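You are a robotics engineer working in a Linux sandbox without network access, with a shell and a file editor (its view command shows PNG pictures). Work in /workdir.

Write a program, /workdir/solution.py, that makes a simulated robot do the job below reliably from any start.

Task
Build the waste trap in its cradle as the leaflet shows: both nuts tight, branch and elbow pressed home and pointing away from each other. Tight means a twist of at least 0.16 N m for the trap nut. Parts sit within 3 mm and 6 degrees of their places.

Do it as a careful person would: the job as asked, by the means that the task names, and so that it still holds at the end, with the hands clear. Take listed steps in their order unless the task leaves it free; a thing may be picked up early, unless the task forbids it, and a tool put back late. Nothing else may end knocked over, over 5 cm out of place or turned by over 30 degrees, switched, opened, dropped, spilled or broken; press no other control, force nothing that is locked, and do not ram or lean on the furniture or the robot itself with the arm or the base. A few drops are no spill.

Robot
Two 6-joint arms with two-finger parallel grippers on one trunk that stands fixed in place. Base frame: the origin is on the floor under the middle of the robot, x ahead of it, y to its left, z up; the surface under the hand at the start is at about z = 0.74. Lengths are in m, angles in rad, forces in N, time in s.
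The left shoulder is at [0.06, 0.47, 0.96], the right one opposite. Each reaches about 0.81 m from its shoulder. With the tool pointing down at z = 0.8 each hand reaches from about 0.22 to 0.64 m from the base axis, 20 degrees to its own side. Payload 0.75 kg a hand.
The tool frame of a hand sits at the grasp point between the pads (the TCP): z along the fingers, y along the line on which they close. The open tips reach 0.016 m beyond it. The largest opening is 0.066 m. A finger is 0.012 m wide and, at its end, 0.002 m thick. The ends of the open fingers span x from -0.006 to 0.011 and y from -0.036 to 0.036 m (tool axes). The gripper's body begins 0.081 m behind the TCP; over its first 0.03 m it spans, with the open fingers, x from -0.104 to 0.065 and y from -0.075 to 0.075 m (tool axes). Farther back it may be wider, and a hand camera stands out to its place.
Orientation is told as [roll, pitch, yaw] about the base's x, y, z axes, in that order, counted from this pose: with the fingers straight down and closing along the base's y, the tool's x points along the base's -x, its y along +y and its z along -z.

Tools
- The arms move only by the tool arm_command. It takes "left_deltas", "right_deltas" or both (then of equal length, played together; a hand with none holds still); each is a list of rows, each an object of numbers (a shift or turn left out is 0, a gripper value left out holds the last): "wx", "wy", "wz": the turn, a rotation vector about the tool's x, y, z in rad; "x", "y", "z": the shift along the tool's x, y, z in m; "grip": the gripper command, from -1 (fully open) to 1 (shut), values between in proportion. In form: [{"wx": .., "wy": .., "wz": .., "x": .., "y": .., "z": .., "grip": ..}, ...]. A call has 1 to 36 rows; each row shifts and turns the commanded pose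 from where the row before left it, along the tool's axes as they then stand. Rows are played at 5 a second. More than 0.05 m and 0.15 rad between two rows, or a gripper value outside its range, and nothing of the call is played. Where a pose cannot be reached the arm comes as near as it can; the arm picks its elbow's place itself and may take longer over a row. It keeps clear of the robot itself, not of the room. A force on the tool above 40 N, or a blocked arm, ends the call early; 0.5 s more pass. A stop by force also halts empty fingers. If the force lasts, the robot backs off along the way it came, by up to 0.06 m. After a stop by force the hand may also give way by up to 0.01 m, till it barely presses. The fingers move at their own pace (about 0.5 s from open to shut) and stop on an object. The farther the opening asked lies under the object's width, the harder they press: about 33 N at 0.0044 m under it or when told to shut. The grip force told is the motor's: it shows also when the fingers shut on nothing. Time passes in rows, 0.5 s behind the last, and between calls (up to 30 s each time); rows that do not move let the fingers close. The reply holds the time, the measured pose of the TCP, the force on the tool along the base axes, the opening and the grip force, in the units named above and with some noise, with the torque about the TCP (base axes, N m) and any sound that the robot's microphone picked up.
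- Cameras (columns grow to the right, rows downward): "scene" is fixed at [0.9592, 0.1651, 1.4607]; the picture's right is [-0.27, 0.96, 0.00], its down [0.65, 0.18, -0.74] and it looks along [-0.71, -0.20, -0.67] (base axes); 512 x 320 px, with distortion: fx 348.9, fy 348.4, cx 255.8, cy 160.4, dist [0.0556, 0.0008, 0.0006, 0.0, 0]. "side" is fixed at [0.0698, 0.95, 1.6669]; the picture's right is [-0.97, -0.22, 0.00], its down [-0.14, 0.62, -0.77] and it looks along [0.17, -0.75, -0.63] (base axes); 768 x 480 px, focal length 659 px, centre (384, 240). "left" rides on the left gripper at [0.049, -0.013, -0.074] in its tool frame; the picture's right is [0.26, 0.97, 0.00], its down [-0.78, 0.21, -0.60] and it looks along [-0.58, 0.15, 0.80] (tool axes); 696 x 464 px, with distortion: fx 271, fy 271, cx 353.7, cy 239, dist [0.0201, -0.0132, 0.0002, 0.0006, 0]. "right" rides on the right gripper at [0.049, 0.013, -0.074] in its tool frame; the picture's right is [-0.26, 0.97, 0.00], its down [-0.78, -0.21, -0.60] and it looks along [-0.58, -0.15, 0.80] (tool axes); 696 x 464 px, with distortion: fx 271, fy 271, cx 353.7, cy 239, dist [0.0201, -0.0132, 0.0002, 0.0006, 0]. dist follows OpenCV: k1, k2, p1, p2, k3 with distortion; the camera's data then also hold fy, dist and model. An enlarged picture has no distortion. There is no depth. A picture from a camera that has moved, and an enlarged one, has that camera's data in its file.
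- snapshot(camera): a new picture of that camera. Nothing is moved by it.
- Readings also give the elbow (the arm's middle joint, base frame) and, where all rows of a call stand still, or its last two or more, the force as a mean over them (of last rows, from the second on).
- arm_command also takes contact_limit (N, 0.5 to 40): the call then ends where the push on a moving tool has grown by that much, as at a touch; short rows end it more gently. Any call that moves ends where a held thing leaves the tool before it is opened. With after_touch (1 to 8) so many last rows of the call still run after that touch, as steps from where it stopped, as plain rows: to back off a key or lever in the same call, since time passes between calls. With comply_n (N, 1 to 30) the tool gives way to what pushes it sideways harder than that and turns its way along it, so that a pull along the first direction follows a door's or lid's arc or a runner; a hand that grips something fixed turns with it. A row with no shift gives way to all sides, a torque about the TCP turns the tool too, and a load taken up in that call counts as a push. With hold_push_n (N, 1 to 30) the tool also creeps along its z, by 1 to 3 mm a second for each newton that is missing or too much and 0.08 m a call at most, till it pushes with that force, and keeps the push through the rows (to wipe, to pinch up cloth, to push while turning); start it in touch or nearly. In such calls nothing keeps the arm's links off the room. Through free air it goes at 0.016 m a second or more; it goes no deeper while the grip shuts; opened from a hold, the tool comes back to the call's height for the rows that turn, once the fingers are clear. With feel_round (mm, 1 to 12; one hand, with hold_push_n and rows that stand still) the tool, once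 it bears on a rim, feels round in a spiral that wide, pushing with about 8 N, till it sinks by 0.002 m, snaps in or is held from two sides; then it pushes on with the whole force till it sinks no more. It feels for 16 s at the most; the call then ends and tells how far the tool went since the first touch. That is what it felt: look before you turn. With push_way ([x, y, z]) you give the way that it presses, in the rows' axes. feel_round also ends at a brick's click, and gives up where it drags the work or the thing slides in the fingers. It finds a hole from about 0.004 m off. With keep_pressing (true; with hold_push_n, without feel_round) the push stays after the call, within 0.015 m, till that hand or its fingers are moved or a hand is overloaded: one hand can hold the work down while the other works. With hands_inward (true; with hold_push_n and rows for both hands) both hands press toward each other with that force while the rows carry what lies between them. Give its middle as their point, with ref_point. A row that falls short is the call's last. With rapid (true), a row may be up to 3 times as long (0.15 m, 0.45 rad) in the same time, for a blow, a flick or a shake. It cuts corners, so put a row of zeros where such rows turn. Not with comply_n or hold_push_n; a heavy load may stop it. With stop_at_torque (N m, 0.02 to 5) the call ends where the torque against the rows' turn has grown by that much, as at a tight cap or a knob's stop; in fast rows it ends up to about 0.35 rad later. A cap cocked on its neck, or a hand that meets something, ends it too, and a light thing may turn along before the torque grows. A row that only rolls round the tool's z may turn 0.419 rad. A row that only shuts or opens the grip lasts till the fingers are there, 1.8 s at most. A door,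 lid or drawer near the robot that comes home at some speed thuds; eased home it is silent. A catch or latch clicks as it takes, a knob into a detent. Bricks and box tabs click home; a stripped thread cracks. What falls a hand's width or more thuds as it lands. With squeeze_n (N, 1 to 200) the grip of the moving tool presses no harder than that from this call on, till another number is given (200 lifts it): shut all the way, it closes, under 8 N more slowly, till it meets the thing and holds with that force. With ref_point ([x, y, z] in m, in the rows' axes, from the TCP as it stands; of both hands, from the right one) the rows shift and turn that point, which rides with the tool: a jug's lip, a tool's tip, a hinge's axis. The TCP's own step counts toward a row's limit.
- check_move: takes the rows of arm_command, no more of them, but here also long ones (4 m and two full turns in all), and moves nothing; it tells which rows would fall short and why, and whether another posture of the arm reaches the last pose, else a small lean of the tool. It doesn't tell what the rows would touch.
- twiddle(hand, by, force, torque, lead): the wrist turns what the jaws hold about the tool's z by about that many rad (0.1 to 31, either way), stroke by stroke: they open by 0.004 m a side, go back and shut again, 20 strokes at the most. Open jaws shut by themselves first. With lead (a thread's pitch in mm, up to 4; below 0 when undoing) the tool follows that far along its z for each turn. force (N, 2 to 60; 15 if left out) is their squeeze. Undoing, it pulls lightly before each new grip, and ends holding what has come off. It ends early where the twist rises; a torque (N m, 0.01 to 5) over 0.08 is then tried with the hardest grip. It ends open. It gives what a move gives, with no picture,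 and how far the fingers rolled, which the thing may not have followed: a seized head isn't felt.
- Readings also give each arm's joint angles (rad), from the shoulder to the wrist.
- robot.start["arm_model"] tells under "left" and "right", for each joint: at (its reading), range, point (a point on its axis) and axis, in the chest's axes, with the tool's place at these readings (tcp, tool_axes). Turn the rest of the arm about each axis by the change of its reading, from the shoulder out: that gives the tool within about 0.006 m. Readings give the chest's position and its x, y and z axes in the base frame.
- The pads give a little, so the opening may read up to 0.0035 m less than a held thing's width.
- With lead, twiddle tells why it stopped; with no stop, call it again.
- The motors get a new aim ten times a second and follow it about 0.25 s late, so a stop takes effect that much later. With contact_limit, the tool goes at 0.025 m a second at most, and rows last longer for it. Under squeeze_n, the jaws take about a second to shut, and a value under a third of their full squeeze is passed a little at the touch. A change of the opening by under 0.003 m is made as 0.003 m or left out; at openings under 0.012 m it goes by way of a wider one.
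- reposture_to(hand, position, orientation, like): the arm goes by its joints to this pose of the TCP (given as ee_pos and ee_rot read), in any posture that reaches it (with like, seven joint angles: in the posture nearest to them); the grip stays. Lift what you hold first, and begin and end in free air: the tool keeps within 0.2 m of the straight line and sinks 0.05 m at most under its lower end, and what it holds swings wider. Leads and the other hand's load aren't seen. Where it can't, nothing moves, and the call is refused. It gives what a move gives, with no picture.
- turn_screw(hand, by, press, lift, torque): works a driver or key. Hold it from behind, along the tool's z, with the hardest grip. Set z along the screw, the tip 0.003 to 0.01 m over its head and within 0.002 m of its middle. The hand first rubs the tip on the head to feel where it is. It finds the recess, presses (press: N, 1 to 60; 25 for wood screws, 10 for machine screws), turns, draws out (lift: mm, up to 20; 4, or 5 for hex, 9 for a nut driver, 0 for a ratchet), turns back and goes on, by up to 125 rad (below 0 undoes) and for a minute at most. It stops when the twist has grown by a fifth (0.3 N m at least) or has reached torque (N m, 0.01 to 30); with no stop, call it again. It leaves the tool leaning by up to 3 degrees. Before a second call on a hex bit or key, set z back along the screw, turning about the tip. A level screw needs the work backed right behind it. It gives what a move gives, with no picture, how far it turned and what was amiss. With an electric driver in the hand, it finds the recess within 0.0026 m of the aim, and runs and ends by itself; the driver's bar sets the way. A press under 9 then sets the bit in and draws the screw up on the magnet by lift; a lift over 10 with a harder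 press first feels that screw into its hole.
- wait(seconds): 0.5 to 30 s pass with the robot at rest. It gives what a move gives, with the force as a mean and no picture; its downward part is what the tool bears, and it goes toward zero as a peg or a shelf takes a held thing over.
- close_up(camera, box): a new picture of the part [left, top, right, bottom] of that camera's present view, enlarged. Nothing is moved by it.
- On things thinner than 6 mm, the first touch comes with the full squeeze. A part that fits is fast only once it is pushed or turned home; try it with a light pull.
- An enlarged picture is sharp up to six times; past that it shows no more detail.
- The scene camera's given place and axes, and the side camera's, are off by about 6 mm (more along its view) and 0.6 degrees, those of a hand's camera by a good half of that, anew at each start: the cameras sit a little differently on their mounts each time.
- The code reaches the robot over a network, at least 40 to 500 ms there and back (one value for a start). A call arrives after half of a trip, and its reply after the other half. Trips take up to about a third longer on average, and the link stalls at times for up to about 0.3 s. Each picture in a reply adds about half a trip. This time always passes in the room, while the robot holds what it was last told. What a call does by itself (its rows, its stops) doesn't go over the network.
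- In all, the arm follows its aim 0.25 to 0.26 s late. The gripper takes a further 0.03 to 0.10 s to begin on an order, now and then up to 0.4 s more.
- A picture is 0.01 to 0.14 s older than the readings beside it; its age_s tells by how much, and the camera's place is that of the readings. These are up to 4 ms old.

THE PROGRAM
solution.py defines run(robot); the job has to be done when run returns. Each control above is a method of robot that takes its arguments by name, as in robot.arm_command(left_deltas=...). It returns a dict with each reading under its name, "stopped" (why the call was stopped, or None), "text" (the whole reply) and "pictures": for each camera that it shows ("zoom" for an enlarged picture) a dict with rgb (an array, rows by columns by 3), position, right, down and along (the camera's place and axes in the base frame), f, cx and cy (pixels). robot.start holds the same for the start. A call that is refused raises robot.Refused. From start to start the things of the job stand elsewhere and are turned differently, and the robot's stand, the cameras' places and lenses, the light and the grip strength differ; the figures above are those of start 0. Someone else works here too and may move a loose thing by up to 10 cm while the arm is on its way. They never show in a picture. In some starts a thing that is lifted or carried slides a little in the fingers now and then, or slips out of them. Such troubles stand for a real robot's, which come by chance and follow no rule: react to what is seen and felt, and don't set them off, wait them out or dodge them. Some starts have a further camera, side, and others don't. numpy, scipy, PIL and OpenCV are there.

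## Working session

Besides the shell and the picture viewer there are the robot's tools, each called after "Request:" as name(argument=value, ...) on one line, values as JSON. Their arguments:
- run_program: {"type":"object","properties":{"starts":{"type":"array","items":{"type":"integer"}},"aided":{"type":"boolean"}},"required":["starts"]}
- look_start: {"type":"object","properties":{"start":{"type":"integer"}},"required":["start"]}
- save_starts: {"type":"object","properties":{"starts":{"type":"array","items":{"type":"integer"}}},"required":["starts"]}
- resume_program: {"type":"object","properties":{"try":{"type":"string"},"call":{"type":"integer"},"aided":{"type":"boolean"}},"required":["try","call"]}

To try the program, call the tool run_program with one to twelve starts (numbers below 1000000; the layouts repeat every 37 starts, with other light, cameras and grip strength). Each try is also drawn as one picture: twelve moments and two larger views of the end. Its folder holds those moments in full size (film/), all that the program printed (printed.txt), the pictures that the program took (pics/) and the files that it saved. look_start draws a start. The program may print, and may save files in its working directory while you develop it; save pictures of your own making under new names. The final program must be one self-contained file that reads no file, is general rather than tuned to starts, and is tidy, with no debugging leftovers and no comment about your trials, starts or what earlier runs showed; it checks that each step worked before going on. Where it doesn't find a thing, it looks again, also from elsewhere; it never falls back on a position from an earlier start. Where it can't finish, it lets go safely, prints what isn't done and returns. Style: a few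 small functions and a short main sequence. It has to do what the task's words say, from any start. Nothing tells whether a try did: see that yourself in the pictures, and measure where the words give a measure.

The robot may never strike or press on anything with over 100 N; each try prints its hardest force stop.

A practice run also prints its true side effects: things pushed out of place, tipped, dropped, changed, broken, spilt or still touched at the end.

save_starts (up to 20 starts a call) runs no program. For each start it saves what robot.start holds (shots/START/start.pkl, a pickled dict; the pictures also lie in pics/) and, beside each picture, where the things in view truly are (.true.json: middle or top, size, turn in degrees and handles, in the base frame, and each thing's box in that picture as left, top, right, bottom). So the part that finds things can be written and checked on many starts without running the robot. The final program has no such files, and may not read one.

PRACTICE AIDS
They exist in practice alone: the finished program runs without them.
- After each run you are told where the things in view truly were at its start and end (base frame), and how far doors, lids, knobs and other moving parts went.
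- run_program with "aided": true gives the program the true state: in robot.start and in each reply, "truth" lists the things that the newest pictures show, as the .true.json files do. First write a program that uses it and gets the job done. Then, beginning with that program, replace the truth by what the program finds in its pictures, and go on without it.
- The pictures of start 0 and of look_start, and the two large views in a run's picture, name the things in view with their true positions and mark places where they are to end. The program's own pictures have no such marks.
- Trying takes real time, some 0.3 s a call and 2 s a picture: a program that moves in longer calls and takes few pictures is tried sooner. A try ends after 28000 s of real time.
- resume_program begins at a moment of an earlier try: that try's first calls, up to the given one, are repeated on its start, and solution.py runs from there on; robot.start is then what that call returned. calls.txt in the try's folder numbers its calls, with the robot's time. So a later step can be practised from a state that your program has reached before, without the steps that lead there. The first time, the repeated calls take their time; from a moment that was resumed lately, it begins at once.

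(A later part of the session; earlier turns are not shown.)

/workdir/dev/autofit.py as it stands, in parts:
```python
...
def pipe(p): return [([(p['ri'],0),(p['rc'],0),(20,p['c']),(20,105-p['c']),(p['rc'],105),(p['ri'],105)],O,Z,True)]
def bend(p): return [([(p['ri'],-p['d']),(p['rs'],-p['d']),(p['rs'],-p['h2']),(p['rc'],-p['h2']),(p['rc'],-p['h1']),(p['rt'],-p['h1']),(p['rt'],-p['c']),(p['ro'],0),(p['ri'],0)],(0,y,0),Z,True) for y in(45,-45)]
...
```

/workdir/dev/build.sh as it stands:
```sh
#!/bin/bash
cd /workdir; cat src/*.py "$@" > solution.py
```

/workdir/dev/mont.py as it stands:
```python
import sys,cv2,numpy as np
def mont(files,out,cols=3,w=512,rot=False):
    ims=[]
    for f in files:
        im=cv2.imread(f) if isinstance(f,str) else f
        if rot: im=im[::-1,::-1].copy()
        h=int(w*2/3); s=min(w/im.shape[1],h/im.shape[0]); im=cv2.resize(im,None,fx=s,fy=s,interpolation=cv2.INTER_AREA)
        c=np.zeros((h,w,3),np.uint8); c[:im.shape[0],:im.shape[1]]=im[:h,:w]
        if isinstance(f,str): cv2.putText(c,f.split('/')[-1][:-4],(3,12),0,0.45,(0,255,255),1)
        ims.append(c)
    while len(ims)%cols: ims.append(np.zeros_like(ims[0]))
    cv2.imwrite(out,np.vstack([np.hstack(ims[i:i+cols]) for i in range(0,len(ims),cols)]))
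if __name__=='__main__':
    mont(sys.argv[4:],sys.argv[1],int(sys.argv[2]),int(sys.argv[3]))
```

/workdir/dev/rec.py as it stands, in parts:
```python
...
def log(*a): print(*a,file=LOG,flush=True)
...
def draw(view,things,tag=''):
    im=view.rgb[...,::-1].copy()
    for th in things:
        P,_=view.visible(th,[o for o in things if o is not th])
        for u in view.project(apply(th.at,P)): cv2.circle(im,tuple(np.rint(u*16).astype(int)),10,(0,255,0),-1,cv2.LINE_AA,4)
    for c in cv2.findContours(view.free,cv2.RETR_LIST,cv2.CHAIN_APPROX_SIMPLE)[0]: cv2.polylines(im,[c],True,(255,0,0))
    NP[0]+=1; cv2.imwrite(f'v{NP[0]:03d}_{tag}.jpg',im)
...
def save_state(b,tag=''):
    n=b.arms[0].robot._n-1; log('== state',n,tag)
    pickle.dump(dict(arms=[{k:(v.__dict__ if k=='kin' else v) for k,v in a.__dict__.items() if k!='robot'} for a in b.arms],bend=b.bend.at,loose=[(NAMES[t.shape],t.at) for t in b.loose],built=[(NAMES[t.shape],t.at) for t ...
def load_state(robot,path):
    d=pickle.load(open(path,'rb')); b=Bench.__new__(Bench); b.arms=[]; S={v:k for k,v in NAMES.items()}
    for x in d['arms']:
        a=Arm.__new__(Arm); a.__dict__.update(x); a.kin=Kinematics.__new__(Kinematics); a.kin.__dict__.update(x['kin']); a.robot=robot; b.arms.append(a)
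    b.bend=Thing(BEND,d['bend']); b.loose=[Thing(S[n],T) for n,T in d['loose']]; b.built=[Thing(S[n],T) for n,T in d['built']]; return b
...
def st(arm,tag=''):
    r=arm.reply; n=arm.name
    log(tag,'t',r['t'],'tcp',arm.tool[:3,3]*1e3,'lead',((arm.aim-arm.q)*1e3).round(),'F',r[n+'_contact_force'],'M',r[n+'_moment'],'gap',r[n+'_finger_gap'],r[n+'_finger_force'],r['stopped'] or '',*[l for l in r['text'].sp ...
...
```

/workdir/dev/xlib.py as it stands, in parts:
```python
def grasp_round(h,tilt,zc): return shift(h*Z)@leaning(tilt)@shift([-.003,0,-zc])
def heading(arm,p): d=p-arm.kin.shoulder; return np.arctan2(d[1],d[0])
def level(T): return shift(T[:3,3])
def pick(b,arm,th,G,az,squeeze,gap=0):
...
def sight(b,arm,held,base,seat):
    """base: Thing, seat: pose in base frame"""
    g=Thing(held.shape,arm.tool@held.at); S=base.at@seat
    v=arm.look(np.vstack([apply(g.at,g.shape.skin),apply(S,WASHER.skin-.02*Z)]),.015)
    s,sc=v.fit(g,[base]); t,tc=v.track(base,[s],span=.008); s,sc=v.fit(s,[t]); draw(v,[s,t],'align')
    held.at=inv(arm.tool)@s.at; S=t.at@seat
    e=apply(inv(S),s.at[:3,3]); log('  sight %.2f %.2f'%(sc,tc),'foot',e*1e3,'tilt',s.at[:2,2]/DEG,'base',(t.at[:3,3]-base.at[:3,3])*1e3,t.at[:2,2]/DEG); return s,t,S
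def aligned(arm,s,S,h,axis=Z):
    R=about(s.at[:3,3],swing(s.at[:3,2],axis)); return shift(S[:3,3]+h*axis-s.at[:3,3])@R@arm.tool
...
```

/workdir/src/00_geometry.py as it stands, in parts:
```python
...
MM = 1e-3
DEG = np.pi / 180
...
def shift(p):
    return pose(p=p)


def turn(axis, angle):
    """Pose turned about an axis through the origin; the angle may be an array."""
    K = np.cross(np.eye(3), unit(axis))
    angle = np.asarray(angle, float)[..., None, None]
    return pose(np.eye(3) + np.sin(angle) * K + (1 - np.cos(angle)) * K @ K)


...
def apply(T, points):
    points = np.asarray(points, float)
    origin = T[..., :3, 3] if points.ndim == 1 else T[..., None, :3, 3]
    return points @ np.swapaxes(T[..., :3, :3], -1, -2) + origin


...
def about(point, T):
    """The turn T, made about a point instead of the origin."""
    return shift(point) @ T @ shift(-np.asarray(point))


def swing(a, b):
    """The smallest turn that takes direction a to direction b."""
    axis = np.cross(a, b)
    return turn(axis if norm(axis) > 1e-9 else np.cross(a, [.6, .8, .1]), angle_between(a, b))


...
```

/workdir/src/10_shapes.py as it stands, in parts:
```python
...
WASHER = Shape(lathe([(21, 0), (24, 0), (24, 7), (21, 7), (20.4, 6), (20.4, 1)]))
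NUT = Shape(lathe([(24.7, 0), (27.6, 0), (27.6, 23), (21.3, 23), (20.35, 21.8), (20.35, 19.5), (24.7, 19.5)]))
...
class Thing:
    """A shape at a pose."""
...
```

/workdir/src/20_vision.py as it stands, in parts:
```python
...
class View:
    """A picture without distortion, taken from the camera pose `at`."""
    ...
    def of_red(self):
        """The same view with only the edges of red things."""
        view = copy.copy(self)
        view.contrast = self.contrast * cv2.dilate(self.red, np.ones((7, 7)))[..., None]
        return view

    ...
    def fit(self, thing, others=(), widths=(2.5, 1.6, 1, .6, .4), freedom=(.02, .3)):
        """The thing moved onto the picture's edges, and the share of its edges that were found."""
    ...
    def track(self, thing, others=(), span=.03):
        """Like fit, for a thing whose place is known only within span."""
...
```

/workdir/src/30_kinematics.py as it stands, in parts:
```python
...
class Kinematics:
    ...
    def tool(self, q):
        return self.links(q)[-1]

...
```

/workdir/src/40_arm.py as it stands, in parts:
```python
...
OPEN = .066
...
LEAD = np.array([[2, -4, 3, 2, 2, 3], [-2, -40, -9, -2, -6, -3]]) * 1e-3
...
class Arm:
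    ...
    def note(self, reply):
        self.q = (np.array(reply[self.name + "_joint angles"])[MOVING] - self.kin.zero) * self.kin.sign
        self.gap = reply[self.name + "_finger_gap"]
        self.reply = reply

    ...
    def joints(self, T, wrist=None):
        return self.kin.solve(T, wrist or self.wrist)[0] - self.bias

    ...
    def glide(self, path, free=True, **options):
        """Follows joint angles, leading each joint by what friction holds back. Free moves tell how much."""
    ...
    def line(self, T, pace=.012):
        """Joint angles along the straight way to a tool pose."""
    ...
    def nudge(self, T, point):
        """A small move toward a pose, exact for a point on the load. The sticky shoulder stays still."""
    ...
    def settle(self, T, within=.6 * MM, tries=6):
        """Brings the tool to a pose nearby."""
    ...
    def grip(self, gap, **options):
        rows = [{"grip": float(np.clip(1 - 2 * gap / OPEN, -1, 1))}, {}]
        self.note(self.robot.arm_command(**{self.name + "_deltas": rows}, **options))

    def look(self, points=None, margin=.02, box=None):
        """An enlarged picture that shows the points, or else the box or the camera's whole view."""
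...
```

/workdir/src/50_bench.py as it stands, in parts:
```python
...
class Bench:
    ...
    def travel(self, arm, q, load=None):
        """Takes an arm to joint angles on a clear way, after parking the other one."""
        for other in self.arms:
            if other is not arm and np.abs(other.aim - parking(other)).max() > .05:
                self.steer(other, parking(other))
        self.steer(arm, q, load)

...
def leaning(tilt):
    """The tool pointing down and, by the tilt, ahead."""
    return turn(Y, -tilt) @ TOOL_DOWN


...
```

View /tmp/m.png

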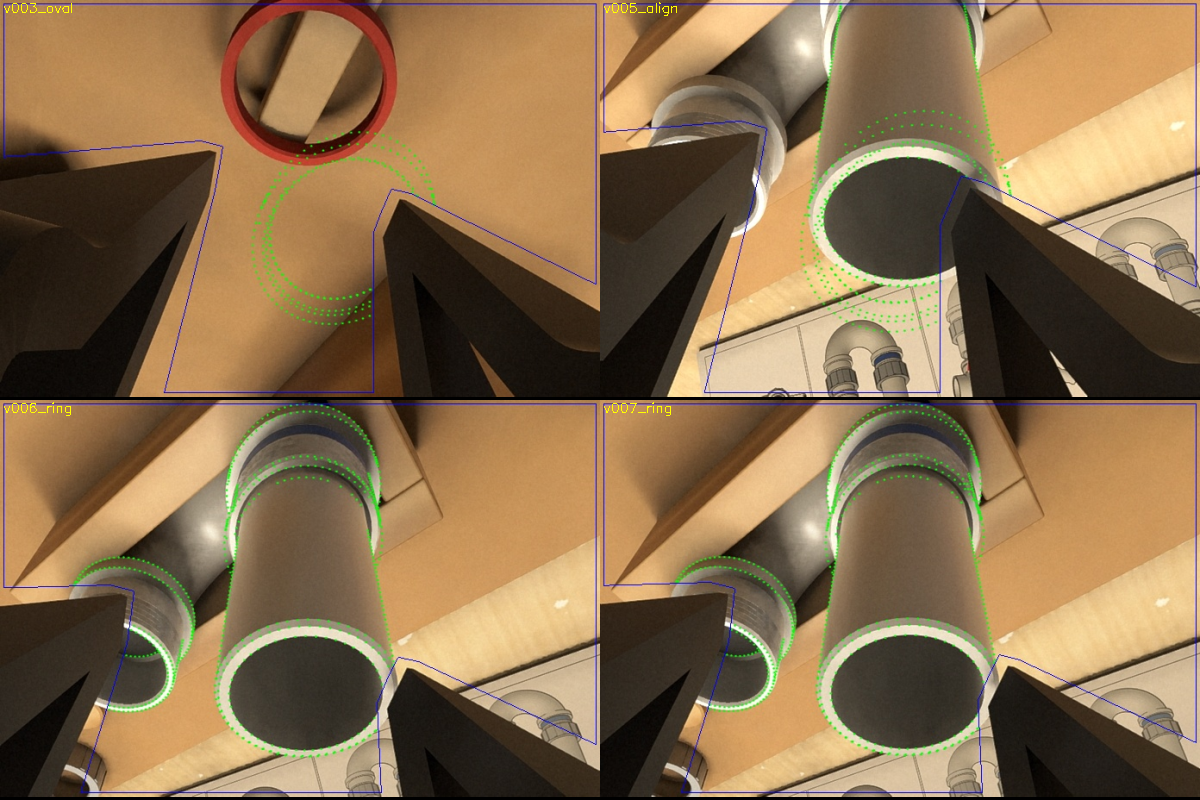

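```bash
cd /workdir; cat > dev/x8.py <<'E'
def oval(T,sx,sy): return T@np.diag([sx,sy,1,1])
def seen(arm,th,sy=1,tag=''):
    v=arm.look(apply(th.at,WASHER.skin),.025); r=[]
    for d in (0,-.008,-.016,-.03):
        for sx in ((1,) if sy==1 else (1,1+(1-sy)/2)):
            T=shift(d*Z)@th.at
            if sy!=1: T=oval(shift(T[:3,3])@swing(Z,-arm.tool[:3,2]*0+Z)@turn(Z,np.arctan2(-arm.tool[0,1],arm.tool[1,1])),sx,sy)
            r.append((*v.of_red.track(Thing(WASHER,T),span=.012),sx))
        if sy!=1: r.append((*v.of_red.track(Thing(WASHER,shift(d*Z)@level(th.at)),span=.012),0))
    s,sc,sx=max(r,key=lambda x:x[1]); draw(v,[s],tag); log('   ',tag,'%.2f sx %.2f'%(sc,sx),'in tool',(inv(arm.tool)@s.at)[:3,3]*1e3,'z %.1f'%(s.at[2,3]*1e3),s.at[:2,2]/DEG,'gap',arm.gap,arm.reply[arm.name+'_finger_force']); return s
@guard
def run(robot):
    b=load_state(robot,'/workdir/runs/016_start0/state69.pkl'); arm=b.arms[0]; arm.lead=LEAD.copy()
    th=[t for t in b.loose if t.shape is WASHER and t.at[1,3]>0][0]; G=grasp_round(.0035,15*DEG,.008)
    W=shift([.0222,0,.007])@leaning(0)@turn(Z,np.pi/2)@shift([-.003,0,-.0115])
    first=True
    for gap in (.03,.036,.04,.044,.046,.04,0,0):
        if gap: T=level(th.at)@turn(Z,-80*DEG)@G; arm.grip(OPEN)
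        else: T=level(th.at)@turn(Z,-170*DEG)@W; arm.grip(.016)
        if first or not gap: b.travel(arm,arm.joints(shift(.035*Z)@T,1)); first=False
        else: arm.settle(shift(.035*Z)@T,2*MM)
        s=seen(arm,th,1,'pre'); T=shift(s.middle-th.middle)@T; th.at=level(s.at)
        arm.settle(T,1*MM); arm.grip(gap,squeeze_n=200); log('GAP',gap); sy=gap/.048 or 1
        s=seen(arm,th,sy,'shut'); rel=inv(arm.tool)@level(s.at)
        arm.glide(arm.line(shift(.025*Z)@arm.tool)); seen(arm,Thing(WASHER,arm.tool@rel),sy,'up')
        arm.note(robot.wait(seconds=3)); seen(arm,Thing(WASHER,arm.tool@rel),sy,'later')
        arm.settle(shift(.001*Z)@T,1.5*MM); arm.grip(OPEN if gap else .016); arm.glide(arm.line(shift(.03*Z)@arm.tool))
E
dev/build.sh dev/rec.py dev/xlib.py dev/x8.py
```

```text
(no output)
```

Request:
resume_program(try="016_start0", call=69)

```text
start 0: the program ran to its end; ended at 310 s after 136 calls; force stops 0; side effects: none; picture: runs/023_start0/film.png
truly, at the start (base frame, m): long pipe middle [0.421, 0.192, 0.81], turned -56.0 degrees; sealing washer middle [0.29, 0.15, 0.771], turned -90.0 degrees; short pipe middle [0.231, -0.214, 0.794], turned 109.0 degrees; sealing washer middle [0.29, -0.15, 0.771], turned -90.0 degrees; trap nut middle [0.261, 0.258, 0.769], turned 30.0 degrees; appliance branch middle [0.224, 0.03, 0.777], turned 43.0 degrees; trap nut middle [0.488, -0.234, 0.769], turned -174.0 degrees; outlet elbow middle [0.327, -0.232, 0.782], turned 158.0 degrees; trap bend middle [0.4, 0.0, 0.811], turned -90.0 degrees; waste trap board middle [0.36, 0.0, 0.782], turned -90.0 degrees; leaflet middle [0.686, -0.085, 0.873], turned -96.0 degrees
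truly, at the end (base frame, m): long pipe middle [0.4, 0.045, 0.885], turned -65.0 degrees; sealing washer middle [0.371, 0.127, 0.761], turned -77.0 degrees; short pipe middle [0.231, -0.214, 0.794], turned 109.0 degrees; sealing washer middle [0.29, -0.15, 0.771], turned -90.0 degrees; trap nut middle [0.261, 0.258, 0.769], turned 30.0 degrees; appliance branch middle [0.224, 0.03, 0.778], turned 43.0 degrees; trap nut middle [0.488, -0.234, 0.769], turned -174.0 degrees; outlet elbow middle [0.327, -0.232, 0.782], turned 158.0 degrees; waste trap board middle [0.36, 0.0, 0.782], turned -90.0 degrees; trap bend middle [0.4, 0.0, 0.811], turned -89.0 degrees; leaflet middle [0.686, -0.085, 0.873], turned -96.0 degrees; door stile middle [0.66, 0.175, 0.563], turned -90.0 degrees
```

```bash
cd /workdir; R=$(ls -d runs/* | tail -1); grep -v " pre " $R/log.txt; python3 dev/mont.py /tmp/m.png 4 360 $R/*later*
```

```text
GAP 0.03
    shut 0.88 sx 1.00 in tool [3.61 0.29 9.21] z 770.2 [-0.7 -1.3] gap 0.0305 1.0
    up 0.88 sx 1.00 in tool [ 3.35  0.31 10.8 ] z 795.4 [-1.25 -0.67] gap 0.0305 2.3
    later 0.91 sx 0.00 in tool [ 9.39 -0.33 39.14] z 768.3 [ 0.05 -0.14] gap 0.0305 0.0
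GAP 0.036
    shut 0.95 sx 0.00 in tool [ 4.67  0.36 16.83] z 779.9 [ 0.14 -0.01] gap 0.0294 0.1
    up 0.96 sx 0.00 in tool [ 4.73  0.35 16.79] z 805.8 [-0.22 -0.03] gap 0.0297 0.1
    later 0.96 sx 0.00 in tool [ 4.8   0.35 16.86] z 808.1 [-0.35  0.16] gap 0.0297 0.2
GAP 0.04
    shut 0.95 sx 0.00 in tool [ 5.15  0.31 17.24] z 793.4 [-0.03 -0.21] gap 0.0305 0.2
    up 0.95 sx 0.00 in tool [ 5.23  0.29 17.22] z 817.4 [ 0.31 -0.54] gap 0.0308 0.2
    later 0.95 sx 0.00 in tool [ 5.33  0.28 17.32] z 820.0 [ 0.01 -0.19] gap 0.0308 0.0
GAP 0.044
    shut 0.95 sx 0.00 in tool [ 5.78  0.26 17.72] z 813.0 [ 0.13 -0.43] gap 0.0319 0.1
    up 0.95 sx 0.00 in tool [ 5.86  0.24 17.66] z 839.4 [ 0.09 -0.23] gap 0.0319 0.1
    later 0.95 sx 0.00 in tool [ 5.95  0.23 17.77] z 841.3 [ 0.   -0.02] gap 0.0322 0.1
GAP 0.046
    shut 0.95 sx 0.00 in tool [ 6.32  0.27 18.13] z 833.3 [ 0.12 -0.25] gap 0.033 0.1
    up 0.94 sx 0.00 in tool [ 6.32  0.29 18.14] z 858.5 [ 0.18 -0.05] gap 0.033 0.0
    later 0.94 sx 0.00 in tool [ 6.36  0.32 18.17] z 860.5 [-0.15  0.3 ] gap 0.0333 0.1
GAP 0.04
    shut 0.08 sx 1.00 in tool [20.2  11.63 32.56] z 762.0 [4.87 1.62] gap 0.04 0.1
    up 0.63 sx 1.00 in tool [13.73 42.95 47.42] z 773.6 [-6.51  0.98] gap 0.04 0.0
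    later 0.57 sx 0.00 in tool [15.22 46.82 60.27] z 763.3 [-3.74 -3.65] gap 0.04 0.1
GAP 0
    shut 0.11 sx 1.00 in tool [ -2.83 -26.44  25.46] z 769.2 [-6.63 -5.43] gap 0.0 25.8
    up 0.11 sx 1.00 in tool [-12.51 -32.74  39.69] z 780.1 [ 2.21 -1.34] gap 0.0 26.1
    later 0.11 sx 1.00 in tool [-12.3  -31.04  36.55] z 784.7 [ 2.08 -2.69] gap 0.0 25.7
GAP 0
    shut 0.12 sx 1.00 in tool [ -3.23 -26.32  19.43] z 760.6 [-7.54 -3.07] gap 0.0 25.1
    up 0.11 sx 1.00 in tool [-10.75 -31.16  29.97] z 773.2 [ 0.46 -5.17] gap 0.0 24.9
    later 0.12 sx 1.00 in tool [-10.83 -29.64  30.12] z 774.6 [ 0.28 -5.3 ] gap 0.0 24.5
```

View /tmp/m.png

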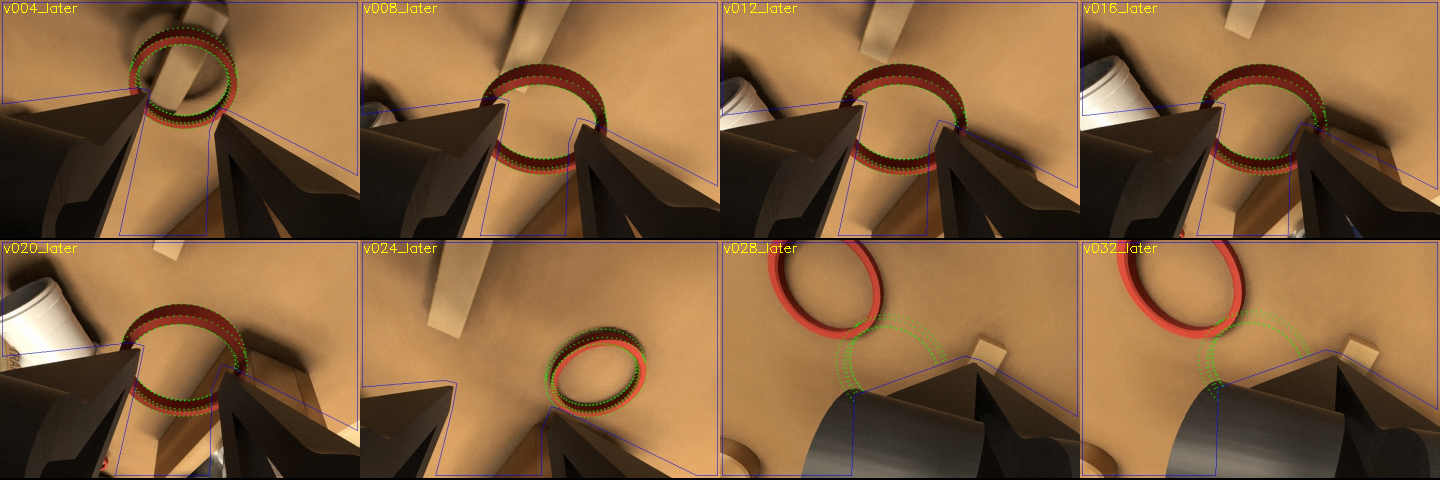

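```bash
cd /workdir
cat > dev/x9.py <<'E'
def ring(b,arm,pipe,tag='ring'):
    L=pipe.shape.high[2]-.004
    v=arm.look(apply(pipe.at,pipe.shape.skin),.012); p,_=v.fit(pipe,[b.bend])
    r=[v.of_red.fit(Thing(WASHER,p.at@shift(h*Z)),[b.bend,p],freedom=(.004,.3)) for h in np.arange(.03,L+.004,.005)]
    s,sc=max(r,key=lambda x:x[1]); draw(v,[s,p,b.bend],tag); log('RING %.2f'%sc,apply(inv(p.at),s.at[:3,3])*1e3,s.at[:2,2]/DEG); return s,p
def sight2(b,arm,held,base,seat):
    g=Thing(held.shape,arm.tool@held.at); S=base.at@seat
    v=arm.look(np.vstack([apply(g.at,g.shape.skin),apply(S,WASHER.skin-.02*Z)]),.015)
    s,sc=v.of_red.fit(g,[base]); t,tc=v.track(base,[s],span=.008); s,sc=v.of_red.fit(s,[t]); draw(v,[s,t],'align')
    held.at=inv(arm.tool)@s.at; S=t.at@seat
    e=apply(inv(S),s.at[:3,3]); log('  sight %.2f %.2f'%(sc,tc),'foot',e*1e3,'tilt',s.at[:2,2]/DEG,'base',(t.at[:3,3]-base.at[:3,3])*1e3,t.at[:2,2]/DEG,'lead',((arm.aim-arm.q)*1e3).round()); return s,t,S
def tip(arm,s): return apply(inv(level(s.at))@arm.tool,[[0,0,.016],[.0085,0,.016]])
@guard
def run(robot):
    b=load_state(robot,'/workdir/runs/016_start0/state69.pkl'); arm=b.arms[0]; pipe=b.built[0]; arm.lead=LEAD.copy()
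    th=[t for t in b.loose if t.shape is WASHER and t.at[1,3]>0][0]
    G=shift([0,.0222,.0038])@leaning(10*DEG)@shift([-.004,0,-.016]); A=turn(Z,heading(arm,th.middle))
    arm.grip(.016); T=level(th.at)@A@G; b.travel(arm,arm.joints(shift(.035*Z)@T,1))
    def see(tag):
        v=arm.look(apply(th.at,WASHER.skin),.015); s,sc=v.of_red.track(th,span=.012); draw(v,[s],tag); th.at=s.at
        e=level(s.at)@A@G@[.004,0,.016,1]-arm.tool@[.004,0,.016,1]; log(tag,'%.2f'%sc,'miss',e[:3]*1e3,'ring',s.at[:3,3]*1e3,s.at[:2,2]/DEG,((arm.aim-arm.q)*1e3).round()); return e[:3]
    see('pre'); arm.glide(arm.line(shift(.008*Z)@level(th.at)@A@G,.006))
    for k in range(8):
        e=see('near')
        if np.hypot(*e[:2])<.002 and abs(e[2])<.0009: break
        arm.nudge(shift(e)@arm.tool,arm.tool[:3,3])
    arm.grip(0,squeeze_n=200); see('shut'); st(arm); held=Thing(WASHER,inv(arm.tool)@th.at); b.loose.remove(th)
    arm.glide(arm.line(shift(.03*Z)@arm.tool)); th.at=arm.tool@held.at; see('up'); held=Thing(WASHER,inv(arm.tool)@th.at)
    seat=shift(.105*Z); S=pipe.at@seat; T0=shift(S[:3,3]+.018*Z)@turn(Z,heading(arm,S[:3,3]))@G
    b.travel(arm,arm.joints(T0,1),held)
    for k in range(12):
        s,t,S=sight2(b,arm,held,pipe,seat); e=apply(inv(S),s.at[:3,3])
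        if e[2]<-.002: break
        if e[2]>.009: arm.glide(arm.line(aligned(arm,s,S,.005),.004))
        else: arm.nudge(aligned(arm,s,S,-.004 if np.hypot(*e[:2])<.001 else .002),s.at[:3,3])
    save_state(b); pickle.dump(held.at,open('held.pkl','wb'))
    st(arm); arm.grip(.016); ring(b,arm,pipe); arm.note(robot.wait(seconds=2)); ring(b,arm,pipe)
E
dev/build.sh dev/rec.py dev/xlib.py dev/x9.py
```

```text
(no output)
```

Request:
resume_program(try="016_start0", call=69)

```text
start 0: the program ran to its end; ended at 115 s after 40 calls; force stops 0; side effects: trap long is still touched; trap washer0 is still touched; picture: runs/024_start0/film.png
truly, at the start (base frame, m): long pipe middle [0.421, 0.192, 0.81], turned -56.0 degrees; sealing washer middle [0.29, 0.15, 0.771], turned -90.0 degrees; short pipe middle [0.231, -0.214, 0.794], turned 109.0 degrees; sealing washer middle [0.29, -0.15, 0.771], turned -90.0 degrees; trap nut middle [0.261, 0.258, 0.769], turned 30.0 degrees; appliance branch middle [0.224, 0.03, 0.777], turned 43.0 degrees; trap nut middle [0.488, -0.234, 0.769], turned -174.0 degrees; outlet elbow middle [0.327, -0.232, 0.782], turned 158.0 degrees; trap bend middle [0.4, 0.0, 0.811], turned -90.0 degrees; waste trap board middle [0.36, 0.0, 0.782], turned -90.0 degrees; leaflet middle [0.686, -0.085, 0.873], turned -96.0 degrees
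truly, at the end (base frame, m): long pipe middle [0.398, 0.044, 0.886], turned -66.0 degrees; sealing washer middle [0.396, 0.044, 0.939], turned -94.0 degrees; short pipe middle [0.231, -0.214, 0.794], turned 109.0 degrees; sealing washer middle [0.29, -0.15, 0.771], turned -90.0 degrees; trap nut middle [0.261, 0.258, 0.769], turned 30.0 degrees; appliance branch middle [0.224, 0.03, 0.777], turned 43.0 degrees; trap nut middle [0.488, -0.234, 0.769], turned -174.0 degrees; outlet elbow middle [0.327, -0.232, 0.782], turned 158.0 degrees; trap bend middle [0.4, 0.0, 0.811], turned -90.0 degrees; waste trap board middle [0.36, 0.0, 0.782], turned -90.0 degrees; leaflet middle [0.686, -0.085, 0.873], turned -96.0 degrees
```

```bash
cd /workdir; R=$(ls -d runs/* | tail -1); cat $R/log.txt; python3 dev/mont.py /tmp/m.png 3 480 $R/*shut* $R/*up* $(ls $R/*align* | tail -2) $R/*ring*
```

```text
pre 0.91 miss [  3.84  -1.24 -34.58] ring [294.46 149.52 769.05] [-0.23 -0.32] [-2.  0.  3. -3. -7.  2.]
near 0.92 miss [-0.32  0.04 -7.63] ring [294.55 149.89 769.16] [-0.21 -0.31] [ 2. -5.  3. -7. -5.  7.]
near 0.94 miss [-0.03  0.39 -1.56] ring [294.38 149.49 769.42] [-0.07 -0.19] [  1. -22.   3.   4.  -5.   2.]
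near 0.93 miss [-0.67  1.29 -1.56] ring [294.35 149.58 769.34] [-0.02 -0.25] [  2. -22.  10.   4. -12.   1.]
near 0.93 miss [ 0.51 -1.02  0.46] ring [294.   150.17 769.  ] [-0.1  -0.25] [  0. -22.   6.   5. -13.  -1.]
shut 0.95 miss [-0.42  1.51  1.51] ring [293.97 153.47 769.79] [ 3.13 -0.14] [  0. -20.  -1.  -7.   0.  10.]
 t 91.9 tcp [312.49 164.64 788.57] lead [  0. -20.  -1.  -7.   0.  10.] F [6.2, -7.1, -0.3] M [0.27, 0.31, 0.0] gap 0.0028 32.9 
up 0.94 miss [-0.31  1.36  1.33] ring [294.73 154.15 801.37] [2.82 0.08] [ -1. -33. -13.  -4.   4.   0.]
  sight 0.94 0.72 foot [-1.67  1.12 16.86] tilt [ 5.6  -2.98] base [-0.35  0.27  0.09] [-0.07 -0.48] lead [  3. -12.  14.  -1. -17.  -1.]
  sight 0.94 0.85 foot [-1.06  0.4  -0.54] tilt [ 0.49 -0.6 ] base [ 0.04  0.88 -1.48] [ 0.2  -0.52] lead [ -3. -47.   1.  -1.  -7.  -1.]
  sight 0.95 0.81 foot [-0.98  0.37 -0.61] tilt [ 0.37 -0.44] base [ 0.42  0.1  -0.15] [ 0.02 -0.32] lead [ -2. -22.  -7.  -1.  -1.   1.]
  sight 0.94 0.81 foot [-0.77  0.57 -0.48] tilt [ 0.48 -0.52] base [-0.43  0.89 -0.62] [ 0.16 -0.45] lead [ -2. -24. -15.  -3.  -0.   2.]
  sight 0.93 0.76 foot [ 0.79 -0.48  0.89] tilt [ 0.01 -0.2 ] base [-0.31  1.24 -1.42] [ 0.23 -0.99] lead [ -2. -24.  -2.  -2.  -8.   2.]
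  sight 0.93 0.78 foot [ 2.04 -2.72 -0.49] tilt [2.49 0.87] base [ 0.43 -0.03 -0.  ] [-0.66  0.48] lead [ -1. -19.   1.  -3.  -2.   2.]
  sight 0.94 0.84 foot [ 0.06  0.58 -1.4 ] tilt [ 1.81 -0.55] base [-0.55  0.21 -0.18] [-0.16 -0.29] lead [ -2. -24. -13.   0.  14.   6.]
  sight 0.94 0.82 foot [ 0.18  0.47 -1.37] tilt [ 1.16 -0.92] base [-0.23  0.59 -0.36] [-0.22 -0.23] lead [ -5. -24.  -4.   6.   0.  -5.]
  sight 0.93 0.84 foot [ 0.13  0.33 -3.05] tilt [-0.45 -2.06] base [-1.16  0.3  -0.84] [ 0.11 -0.44] lead [ -3. -24.  -0.   2.  -4.  -3.]
== state 36 
 t 109.7 tcp [417.7   55.64 956.25] lead [ -3. -24.  -0.   2.  -4.  -3.] F [6.1, -7.6, 3.8] M [0.22, 0.27, 0.06] gap 0.0028 32.8 
RING 0.88 [ -1.33  -1.8  102.15] [-1.43 -2.28]
RING 0.87 [ -1.23  -2.55 101.08] [-1.51 -1.99]
```

View /tmp/m.png

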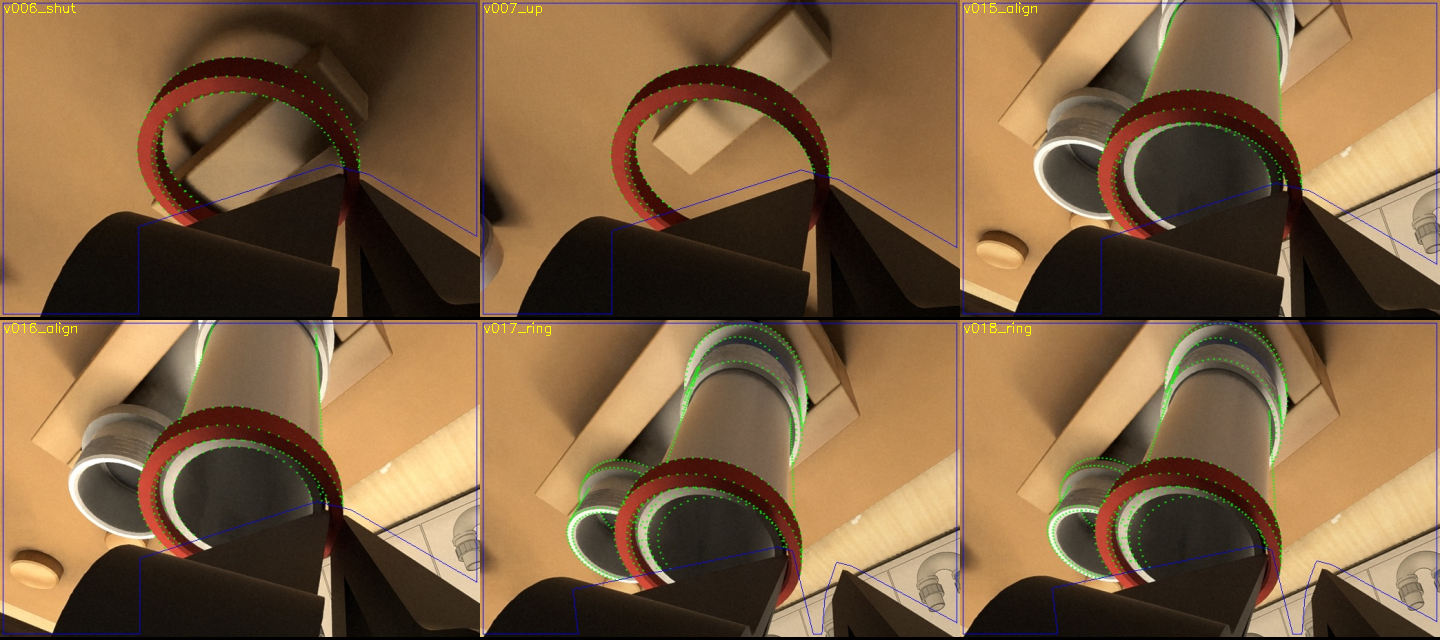

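```bash
cd /workdir; python3 - <<'E'
s=open('dev/x9.py').read()
open('dev/xlib.py','a').write(s[:s.index('def tip')])
E
cat > dev/x10.py <<'E'
@guard
def run(robot):
    b=load_state(robot,'/workdir/runs/024_start0/state36.pkl'); arm=b.arms[0]; pipe=b.built[0]
    arm.grip(.012); arm.glide(arm.line(shift(.02*Z)@arm.tool,.005)); ring(b,arm,pipe); arm.note(robot.wait(seconds=2)); s,p=ring(b,arm,pipe)
    arm.grip(OPEN); G=lambda h: shift(pipe.at[:3,3]+h*Z)@turn(Z,heading(arm,pipe.middle))@leaning(10*DEG)@shift([-.004,0,-.016])
    arm.settle(G(.125),2*MM); arm.grip(.043); s,p=ring(b,arm,pipe)
    if apply(inv(p.at),s.at[:3,3])[2]>.035:
        for h in (.1,.08,.06,.045,.038):
            arm.glide(arm.line(G(h),.004),free=False); st(arm,h); ring(b,arm,pipe)
    arm.grip(OPEN); arm.glide(arm.line(G(.13))); ring(b,arm,pipe); save_state(b)
E
dev/build.sh dev/rec.py dev/xlib.py dev/x10.py
```

```text
(no output)
```

Request:
resume_program(try="024_start0", call=105)

```text
start 0: the program ran to its end; ended at 124 s after 12 calls; force stops 0; side effects: none; picture: runs/025_start0/film.png
truly, at the start (base frame, m): long pipe middle [0.421, 0.192, 0.81], turned -56.0 degrees; sealing washer middle [0.29, 0.15, 0.771], turned -90.0 degrees; short pipe middle [0.231, -0.214, 0.794], turned 109.0 degrees; sealing washer middle [0.29, -0.15, 0.771], turned -90.0 degrees; trap nut middle [0.261, 0.258, 0.769], turned 30.0 degrees; appliance branch middle [0.224, 0.03, 0.777], turned 43.0 degrees; trap nut middle [0.488, -0.234, 0.769], turned -174.0 degrees; outlet elbow middle [0.327, -0.232, 0.782], turned 158.0 degrees; trap bend middle [0.4, 0.0, 0.811], turned -90.0 degrees; waste trap board middle [0.36, 0.0, 0.782], turned -90.0 degrees; leaflet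 middle [0.686, -0.085, 0.873], turned -96.0 degrees
truly, at the end (base frame, m): long pipe middle [0.399, 0.045, 0.885], turned -65.0 degrees; sealing washer middle [0.399, 0.045, 0.866], turned -87.0 degrees; short pipe middle [0.231, -0.214, 0.794], turned 109.0 degrees; sealing washer middle [0.29, -0.15, 0.771], turned -90.0 degrees; trap nut middle [0.261, 0.258, 0.769], turned 30.0 degrees; appliance branch middle [0.224, 0.03, 0.777], turned 43.0 degrees; trap nut middle [0.488, -0.234, 0.769], turned -174.0 degrees; outlet elbow middle [0.327, -0.232, 0.782], turned 158.0 degrees; trap bend middle [0.4, 0.0, 0.811], turned -89.0 degrees; waste trap board middle [0.36, 0.0, 0.782], turned -90.0 degrees; leaflet middle [0.686, -0.085, 0.873], turned -96.0 degrees
```

```bash
cd /workdir; R=$(ls -d runs/* | tail -1); cat $R/log.txt; python3 dev/mont.py /tmp/m.png 4 360 $(ls $R/*ring* | tail -8)
```

```text
RING 0.85 [ 0.6  -0.33 28.93] [-0.42 -0.81]
RING 0.85 [ 0.56 -0.29 29.14] [-0.48 -0.88]
RING 0.85 [ 0.68 -0.15 29.1 ] [-1.38 -2.14]
RING 0.86 [ 0.76 -0.2  29.17] [-1.67 -1.96]
== state 12 
```

View /tmp/m.png

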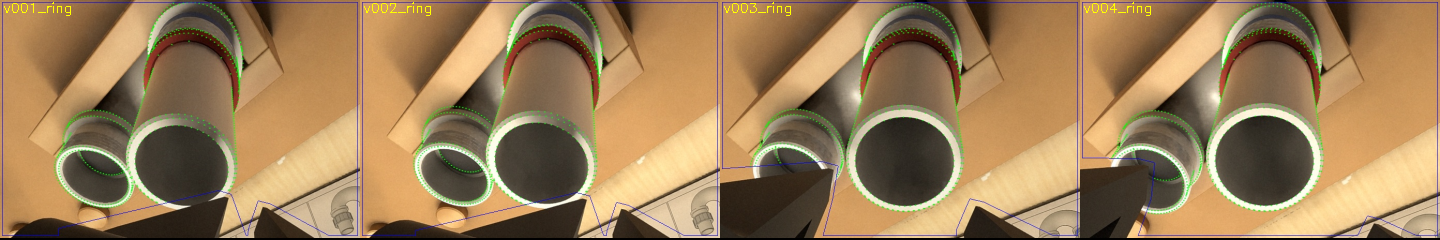

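```bash
cd /workdir
cat >> dev/xlib.py <<'E'
def say(r): log('   >>',[l for l in r['text'].split('\n') if not l.startswith(('left_', 'right_', 'chest', 't:'))])
def nutpos(b,arm,nut,pipe,tag='nut'):
    v=arm.look(np.vstack([apply(nut.at,NUT.skin),apply(nut.at,NUT.skin-.02*Z)]),.012); s,sc=v.track(nut,[pipe],span=.008); draw(v,[s,pipe],tag); log('NUT %.2f'%sc,(s.at[:3,3]-b.bend.at[:3,3])*1e3,s.at[:2,2]/DEG); return s
E
cat > dev/x11.py <<'E'
@guard
def run(robot):
    b=load_state(robot,'/workdir/runs/025_start0/state12.pkl'); arm=b.arms[0]; pipe=b.built[0]
    th=[t for t in b.loose if t.shape is NUT and t.at[1,3]>0][0]; G=grasp_round(.021,0,0)
    held=pick(b,arm,th,G,heading(arm,th.middle),200)
    seat=shift(.105*Z); S=pipe.at@seat; T0=shift(S[:3,3]+.012*Z)@turn(Z,heading(arm,S[:3,3]))@G
    b.travel(arm,arm.joints(T0,1),held)
    for k in range(12):
        s,t,S=sight(b,arm,held,pipe,seat); e=apply(inv(S),s.at[:3,3])
        if e[2]<-.024: break
        if e[2]>-.008: arm.glide(arm.line(aligned(arm,s,S,-.012),.004))
        elif np.hypot(*e[:2])>.001: arm.nudge(aligned(arm,s,S,-.016),s.at[:3,3])
        else: arm.glide(arm.line(aligned(arm,s,S,-.028),.004),free=False)
    for h in (-.05,-.066,-.074,-.08):
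        arm.glide(arm.line(aligned(arm,s,S,h),.004),free=False); st(arm,h); s=nutpos(b,arm,Thing(NUT,arm.tool@held.at),pipe)
    save_state(b)
    for k in range(5):
        r=robot.twiddle(hand='left',by=6.28,force=15,torque=.2,lead=3); arm.note(r); say(r); st(arm); s=nutpos(b,arm,s,pipe)
        if 'twist' in r['text'] and 'ros' in r['text'] and k>2: break
E
dev/build.sh dev/rec.py dev/xlib.py dev/x11.py
```

```text
(no output)
```

Request:
resume_program(try="025_start0", call=117)

```text
start 0: the program ran to its end; ended at 220 s after 37 calls; force stops 0; side effects: trap long is still touched; trap nut0 is still touched; picture: runs/026_start0/film.png
truly, at the start (base frame, m): long pipe middle [0.421, 0.192, 0.81], turned -56.0 degrees; sealing washer middle [0.29, 0.15, 0.771], turned -90.0 degrees; short pipe middle [0.231, -0.214, 0.794], turned 109.0 degrees; sealing washer middle [0.29, -0.15, 0.771], turned -90.0 degrees; trap nut middle [0.261, 0.258, 0.769], turned 30.0 degrees; appliance branch middle [0.224, 0.03, 0.777], turned 43.0 degrees; trap nut middle [0.488, -0.234, 0.769], turned -174.0 degrees; outlet elbow middle [0.327, -0.232, 0.782], turned 158.0 degrees; trap bend middle [0.4, 0.0, 0.811], turned -90.0 degrees; waste trap board middle [0.36, 0.0, 0.782], turned -90.0 degrees; leaflet middle [0.686, -0.085, 0.873], turned -96.0 degrees
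truly, at the end (base frame, m): long pipe middle [0.401, 0.045, 0.886], turned -75.0 degrees; sealing washer middle [0.401, 0.045, 0.867], turned -78.0 degrees; short pipe middle [0.231, -0.214, 0.794], turned 109.0 degrees; sealing washer middle [0.29, -0.15, 0.771], turned -90.0 degrees; trap nut middle [0.401, 0.044, 0.871], turned -143.0 degrees; appliance branch middle [0.224, 0.03, 0.778], turned 43.0 degrees; trap nut middle [0.488, -0.234, 0.769], turned -174.0 degrees; outlet elbow middle [0.327, -0.232, 0.782], turned 158.0 degrees; trap bend middle [0.4, -0.001, 0.811], turned -90.0 degrees; waste trap board middle [0.36, 0.0, 0.782], turned -90.0 degrees; leaflet middle [0.686, -0.085, 0.873], turned -96.0 degrees; door stile middle [0.66, 0.175, 0.563], turned -90.0 degrees
```

```bash
cd /workdir; R=$(ls -d runs/* | tail -1); cat $R/log.txt; python3 dev/mont.py /tmp/m.png 4 360 $(ls $R/*nut* | tail -8)
```

```text
pick 0.8308471859480602 [3.63 0.55 3.78] [-0.15 -0.44 57.29]
at t 130.3 tcp [266.69 256.87 781.54] lead [-2. -1. -4. -7.  6.  2.] F [1.1, -0.4, 6.8] M [0.24, 0.26, 0.07] gap 0.0658 0.0 
shut t 131.9 tcp [266.09 256.79 780.95] lead [ 0. -3. -4. -8.  6.  2.] F [-0.2, 3.9, 8.0] M [-0.32, -0.03, 0.03] gap 0.0535 33.0 
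held 0.8379471990407857 [ 2.1   0.34 20.3 ] [ 2.35  0.09 19.16] [ -0.23  -0.21 -57.29]
  sight 0.85 0.68 foot [0.   1.71 5.55] tilt [ 0.41 -0.9 ] base [ 0.87  0.25 -0.12] [-0.25 -0.33]
  sight 0.85 0.80 foot [  0.84   1.06 -19.38] tilt [ 0.3  -0.92] base [ 0.26 -1.28  0.52] [0.1  0.54]
  sight 0.84 0.83 foot [ -1.01  -0.02 -16.22] tilt [ 0.71 -0.63] base [ 0.83 -1.62  0.47] [-0.05  0.54]
  sight 0.86 0.75 foot [  0.28  -0.03 -16.97] tilt [ 0.41 -0.6 ] base [1.5  0.18 0.26] [-0.45 -0.26]
  sight 0.89 0.80 foot [  0.22  -0.3  -24.52] tilt [ 0.05 -0.06] base [ 0.94 -0.51  0.26] [-0.14  0.04]
-0.05 t 146.8 tcp [403.47  43.1  906.25] lead [-2. -5. -1.  0. -4.  1.] F [2.4, -3.1, 4.7] M [0.28, 0.17, 0.0] gap 0.0535 33.0 
NUT 0.84 [-1.68 45.48 21.24] [ 3.83 -3.26]
-0.066 t 148.7 tcp [402.47  43.18 891.36] lead [ -2. -48.  -3.  -0.  -1.  -1.] F [15.4, -18.4, -1.2] M [0.27, 0.25, 0.04] gap 0.0535 32.9 
NUT 0.82 [-1.23 44.48  6.41] [-0.14 -0.21]
-0.074 t 150.2 tcp [403.54  42.96 883.25] lead [ 1. -6.  2. -3. -3.  1.] F [-0.8, 0.5, 5.2] M [0.07, 0.12, 0.0] gap 0.0535 33.1 
NUT 0.87 [-0.38 44.33 -2.01] [ 0.42 -0.4 ]
-0.08 t 151.4 tcp [403.62  42.85 883.61] lead [  1. -42.   7.   0. -12.  -0.] F [11.0, -16.3, 2.1] M [0.51, 0.31, 0.07] gap 0.0535 32.8 
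NUT 0.85 [-0.9  44.   -1.77] [1.63 0.08]
== state 27 
   >> ['stopped: the force on the tool changed by as much as was asked; the commanded pose is now the measured one', 'fingers rolled: 2.618', 'strokes: 3']
 t 194.2 tcp [401.98  41.82 901.19] lead [    7.   -17.    21.    -7.   -40. -2579.] F [-2.4, 1.7, -3.0] M [-0.25, -0.26, -0.05] gap 0.0661 0.0 the force on the tool changed by as much as was asked; the commanded pose is now the measured one
NUT 0.72 [ 1.92 42.23 -2.37] [-0.17 -0.34]
   >> ['fingers rolled: 0.0', 'strokes: 0', 'stopped: the grip shut on nothing']
 t 212.8 tcp [399.45  44.39 896.71] lead [    7.   -14.     1.    -5.   -33. -1329.] F [2.2, -4.5, 3.1] M [0.4, 0.4, 0.01] gap 0.0462 15.9 the grip shut on nothing
NUT 0.74 [ 2.59 43.91 -2.73] [ 0.71 -0.32]
   >> ['fingers rolled: 0.0', 'strokes: 0', 'stopped: the jaws are shut, and hold nothing']
 t 215.2 tcp [399.71  44.43 897.31] lead [    8.   -14.     3.    -9.   -35. -1329.] F [-8.3, 9.5, -2.7] M [-0.23, -0.03, -0.05] gap 0.0462 17.3 the jaws are shut, and hold nothing
NUT 0.75 [ 2.91 44.   -2.2 ] [ 0.82 -0.37]
   >> ['fingers rolled: 0.0', 'strokes: 0', 'stopped: the jaws are shut, and hold nothing']
 t 217.5 tcp [399.45  44.39 896.71] lead [    7.   -14.     1.    -5.   -33. -1331.] F [4.7, -6.7, 5.2] M [0.37, 0.41, 0.06] gap 0.0459 17.3 the jaws are shut, and hold nothing
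NUT 0.75 [ 2.5  43.97 -2.87] [ 1.21 -0.39]
   >> ['fingers rolled: 0.0', 'strokes: 0', 'stopped: the jaws are shut, and hold nothing']
 t 219.9 tcp [399.15  44.15 896.71] lead [    7.   -14.     1.    -3.   -33. -1333.] F [0.4, -1.0, 2.2] M [0.39, 0.2, 0.06] gap 0.0459 16.7 the jaws are shut, and hold nothing
NUT 0.75 [ 2.27 43.76 -2.8 ] [ 1.14 -0.37]
```

View /tmp/m.png

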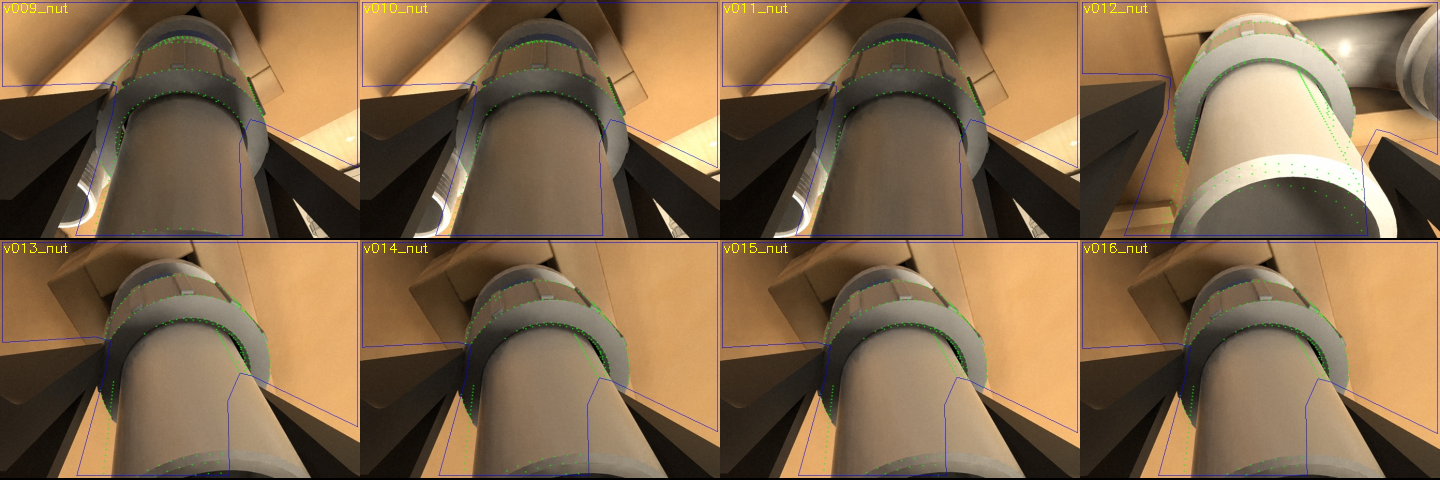

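```bash
cd /workdir; cat >> dev/xlib.py <<'E'
def arc(arm,T,centre,angle,drop=0,step=.1):
    n=int(abs(angle)/step)+1; f=np.arange(1,n+1)/n
    return arm.joints(shift(-drop*f[:,None]*Z)@about(centre,turn(Z,angle*f))@T)
E
cat > dev/x12.py <<'E'
@guard
def run(robot):
    b=load_state(robot,'/workdir/runs/026_start0/state27.pkl'); arm=b.arms[0]; pipe=b.built[0]
    nut=Thing(NUT,b.bend.at@shift([0,.045,-.002])); G=grasp_round(.021,15*DEG,0); h=heading(arm,nut.middle); W=45*DEG
    arm.grip(OPEN); tight=0
    for k in range(30):
        c=nut.at[:3,3]; T=shift(c)@turn(Z,h+W)@G
        if k==0: arm.settle(shift(c)@turn(Z,h)@G,2*MM); arm.glide(arc(arm,arm.tool,c,W))
        else: arm.glide(arc(arm,shift(c)@turn(Z,h-W)@G,c,2*W))
        v=arm.look(np.vstack([apply(nut.at,NUT.skin),apply(nut.at,NUT.skin-.02*Z)]),.012); s,sc=v.track(nut,[pipe],span=.006); 
        bb,bs=v.fit(b.bend,[s,pipe]); draw(v,[s,bb],'nut'); nut=Thing(NUT,level(s.at)); c=nut.at[:3,3]
        T=shift(c)@turn(Z,h+W)@G; arm.settle(T,1.5*MM,3)
        arm.grip(0,squeeze_n=15); T1=arm.tool; m0=arm.reply['left_moment'][2]
        ok=arm.glide(arc(arm,T1,c,-2*W,.002),free=False); r=arm.reply
        log(k,'t %.0f'%r['t'],'%.2f %.2f'%(sc,bs),'nut',((c-b.bend.at[:3,3])*1e3).round(1),'rel %.1f'%((c-bb.at[:3,3])[2]*1e3),s.at[:2,2]/DEG,'M',m0,r['left_moment'],'F',r['left_contact_force'],((arm.aim-arm.q)*1e3).round().astype(int),r['left_finger_gap'],r['left_finger_force'],*[l for l in r['text'].split('\n') if 'sound' in l or 'heard' in l])
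        tight+=abs(r['left_moment'][2])>.25
        arm.grip(OPEN)
        if tight>=2: break
    arm.glide(arm.line(shift(.1*Z)@arm.tool)); b.built.append(nut); save_state(b)
E
dev/build.sh dev/rec.py dev/xlib.py dev/x12.py
```

```text
(no output)
```

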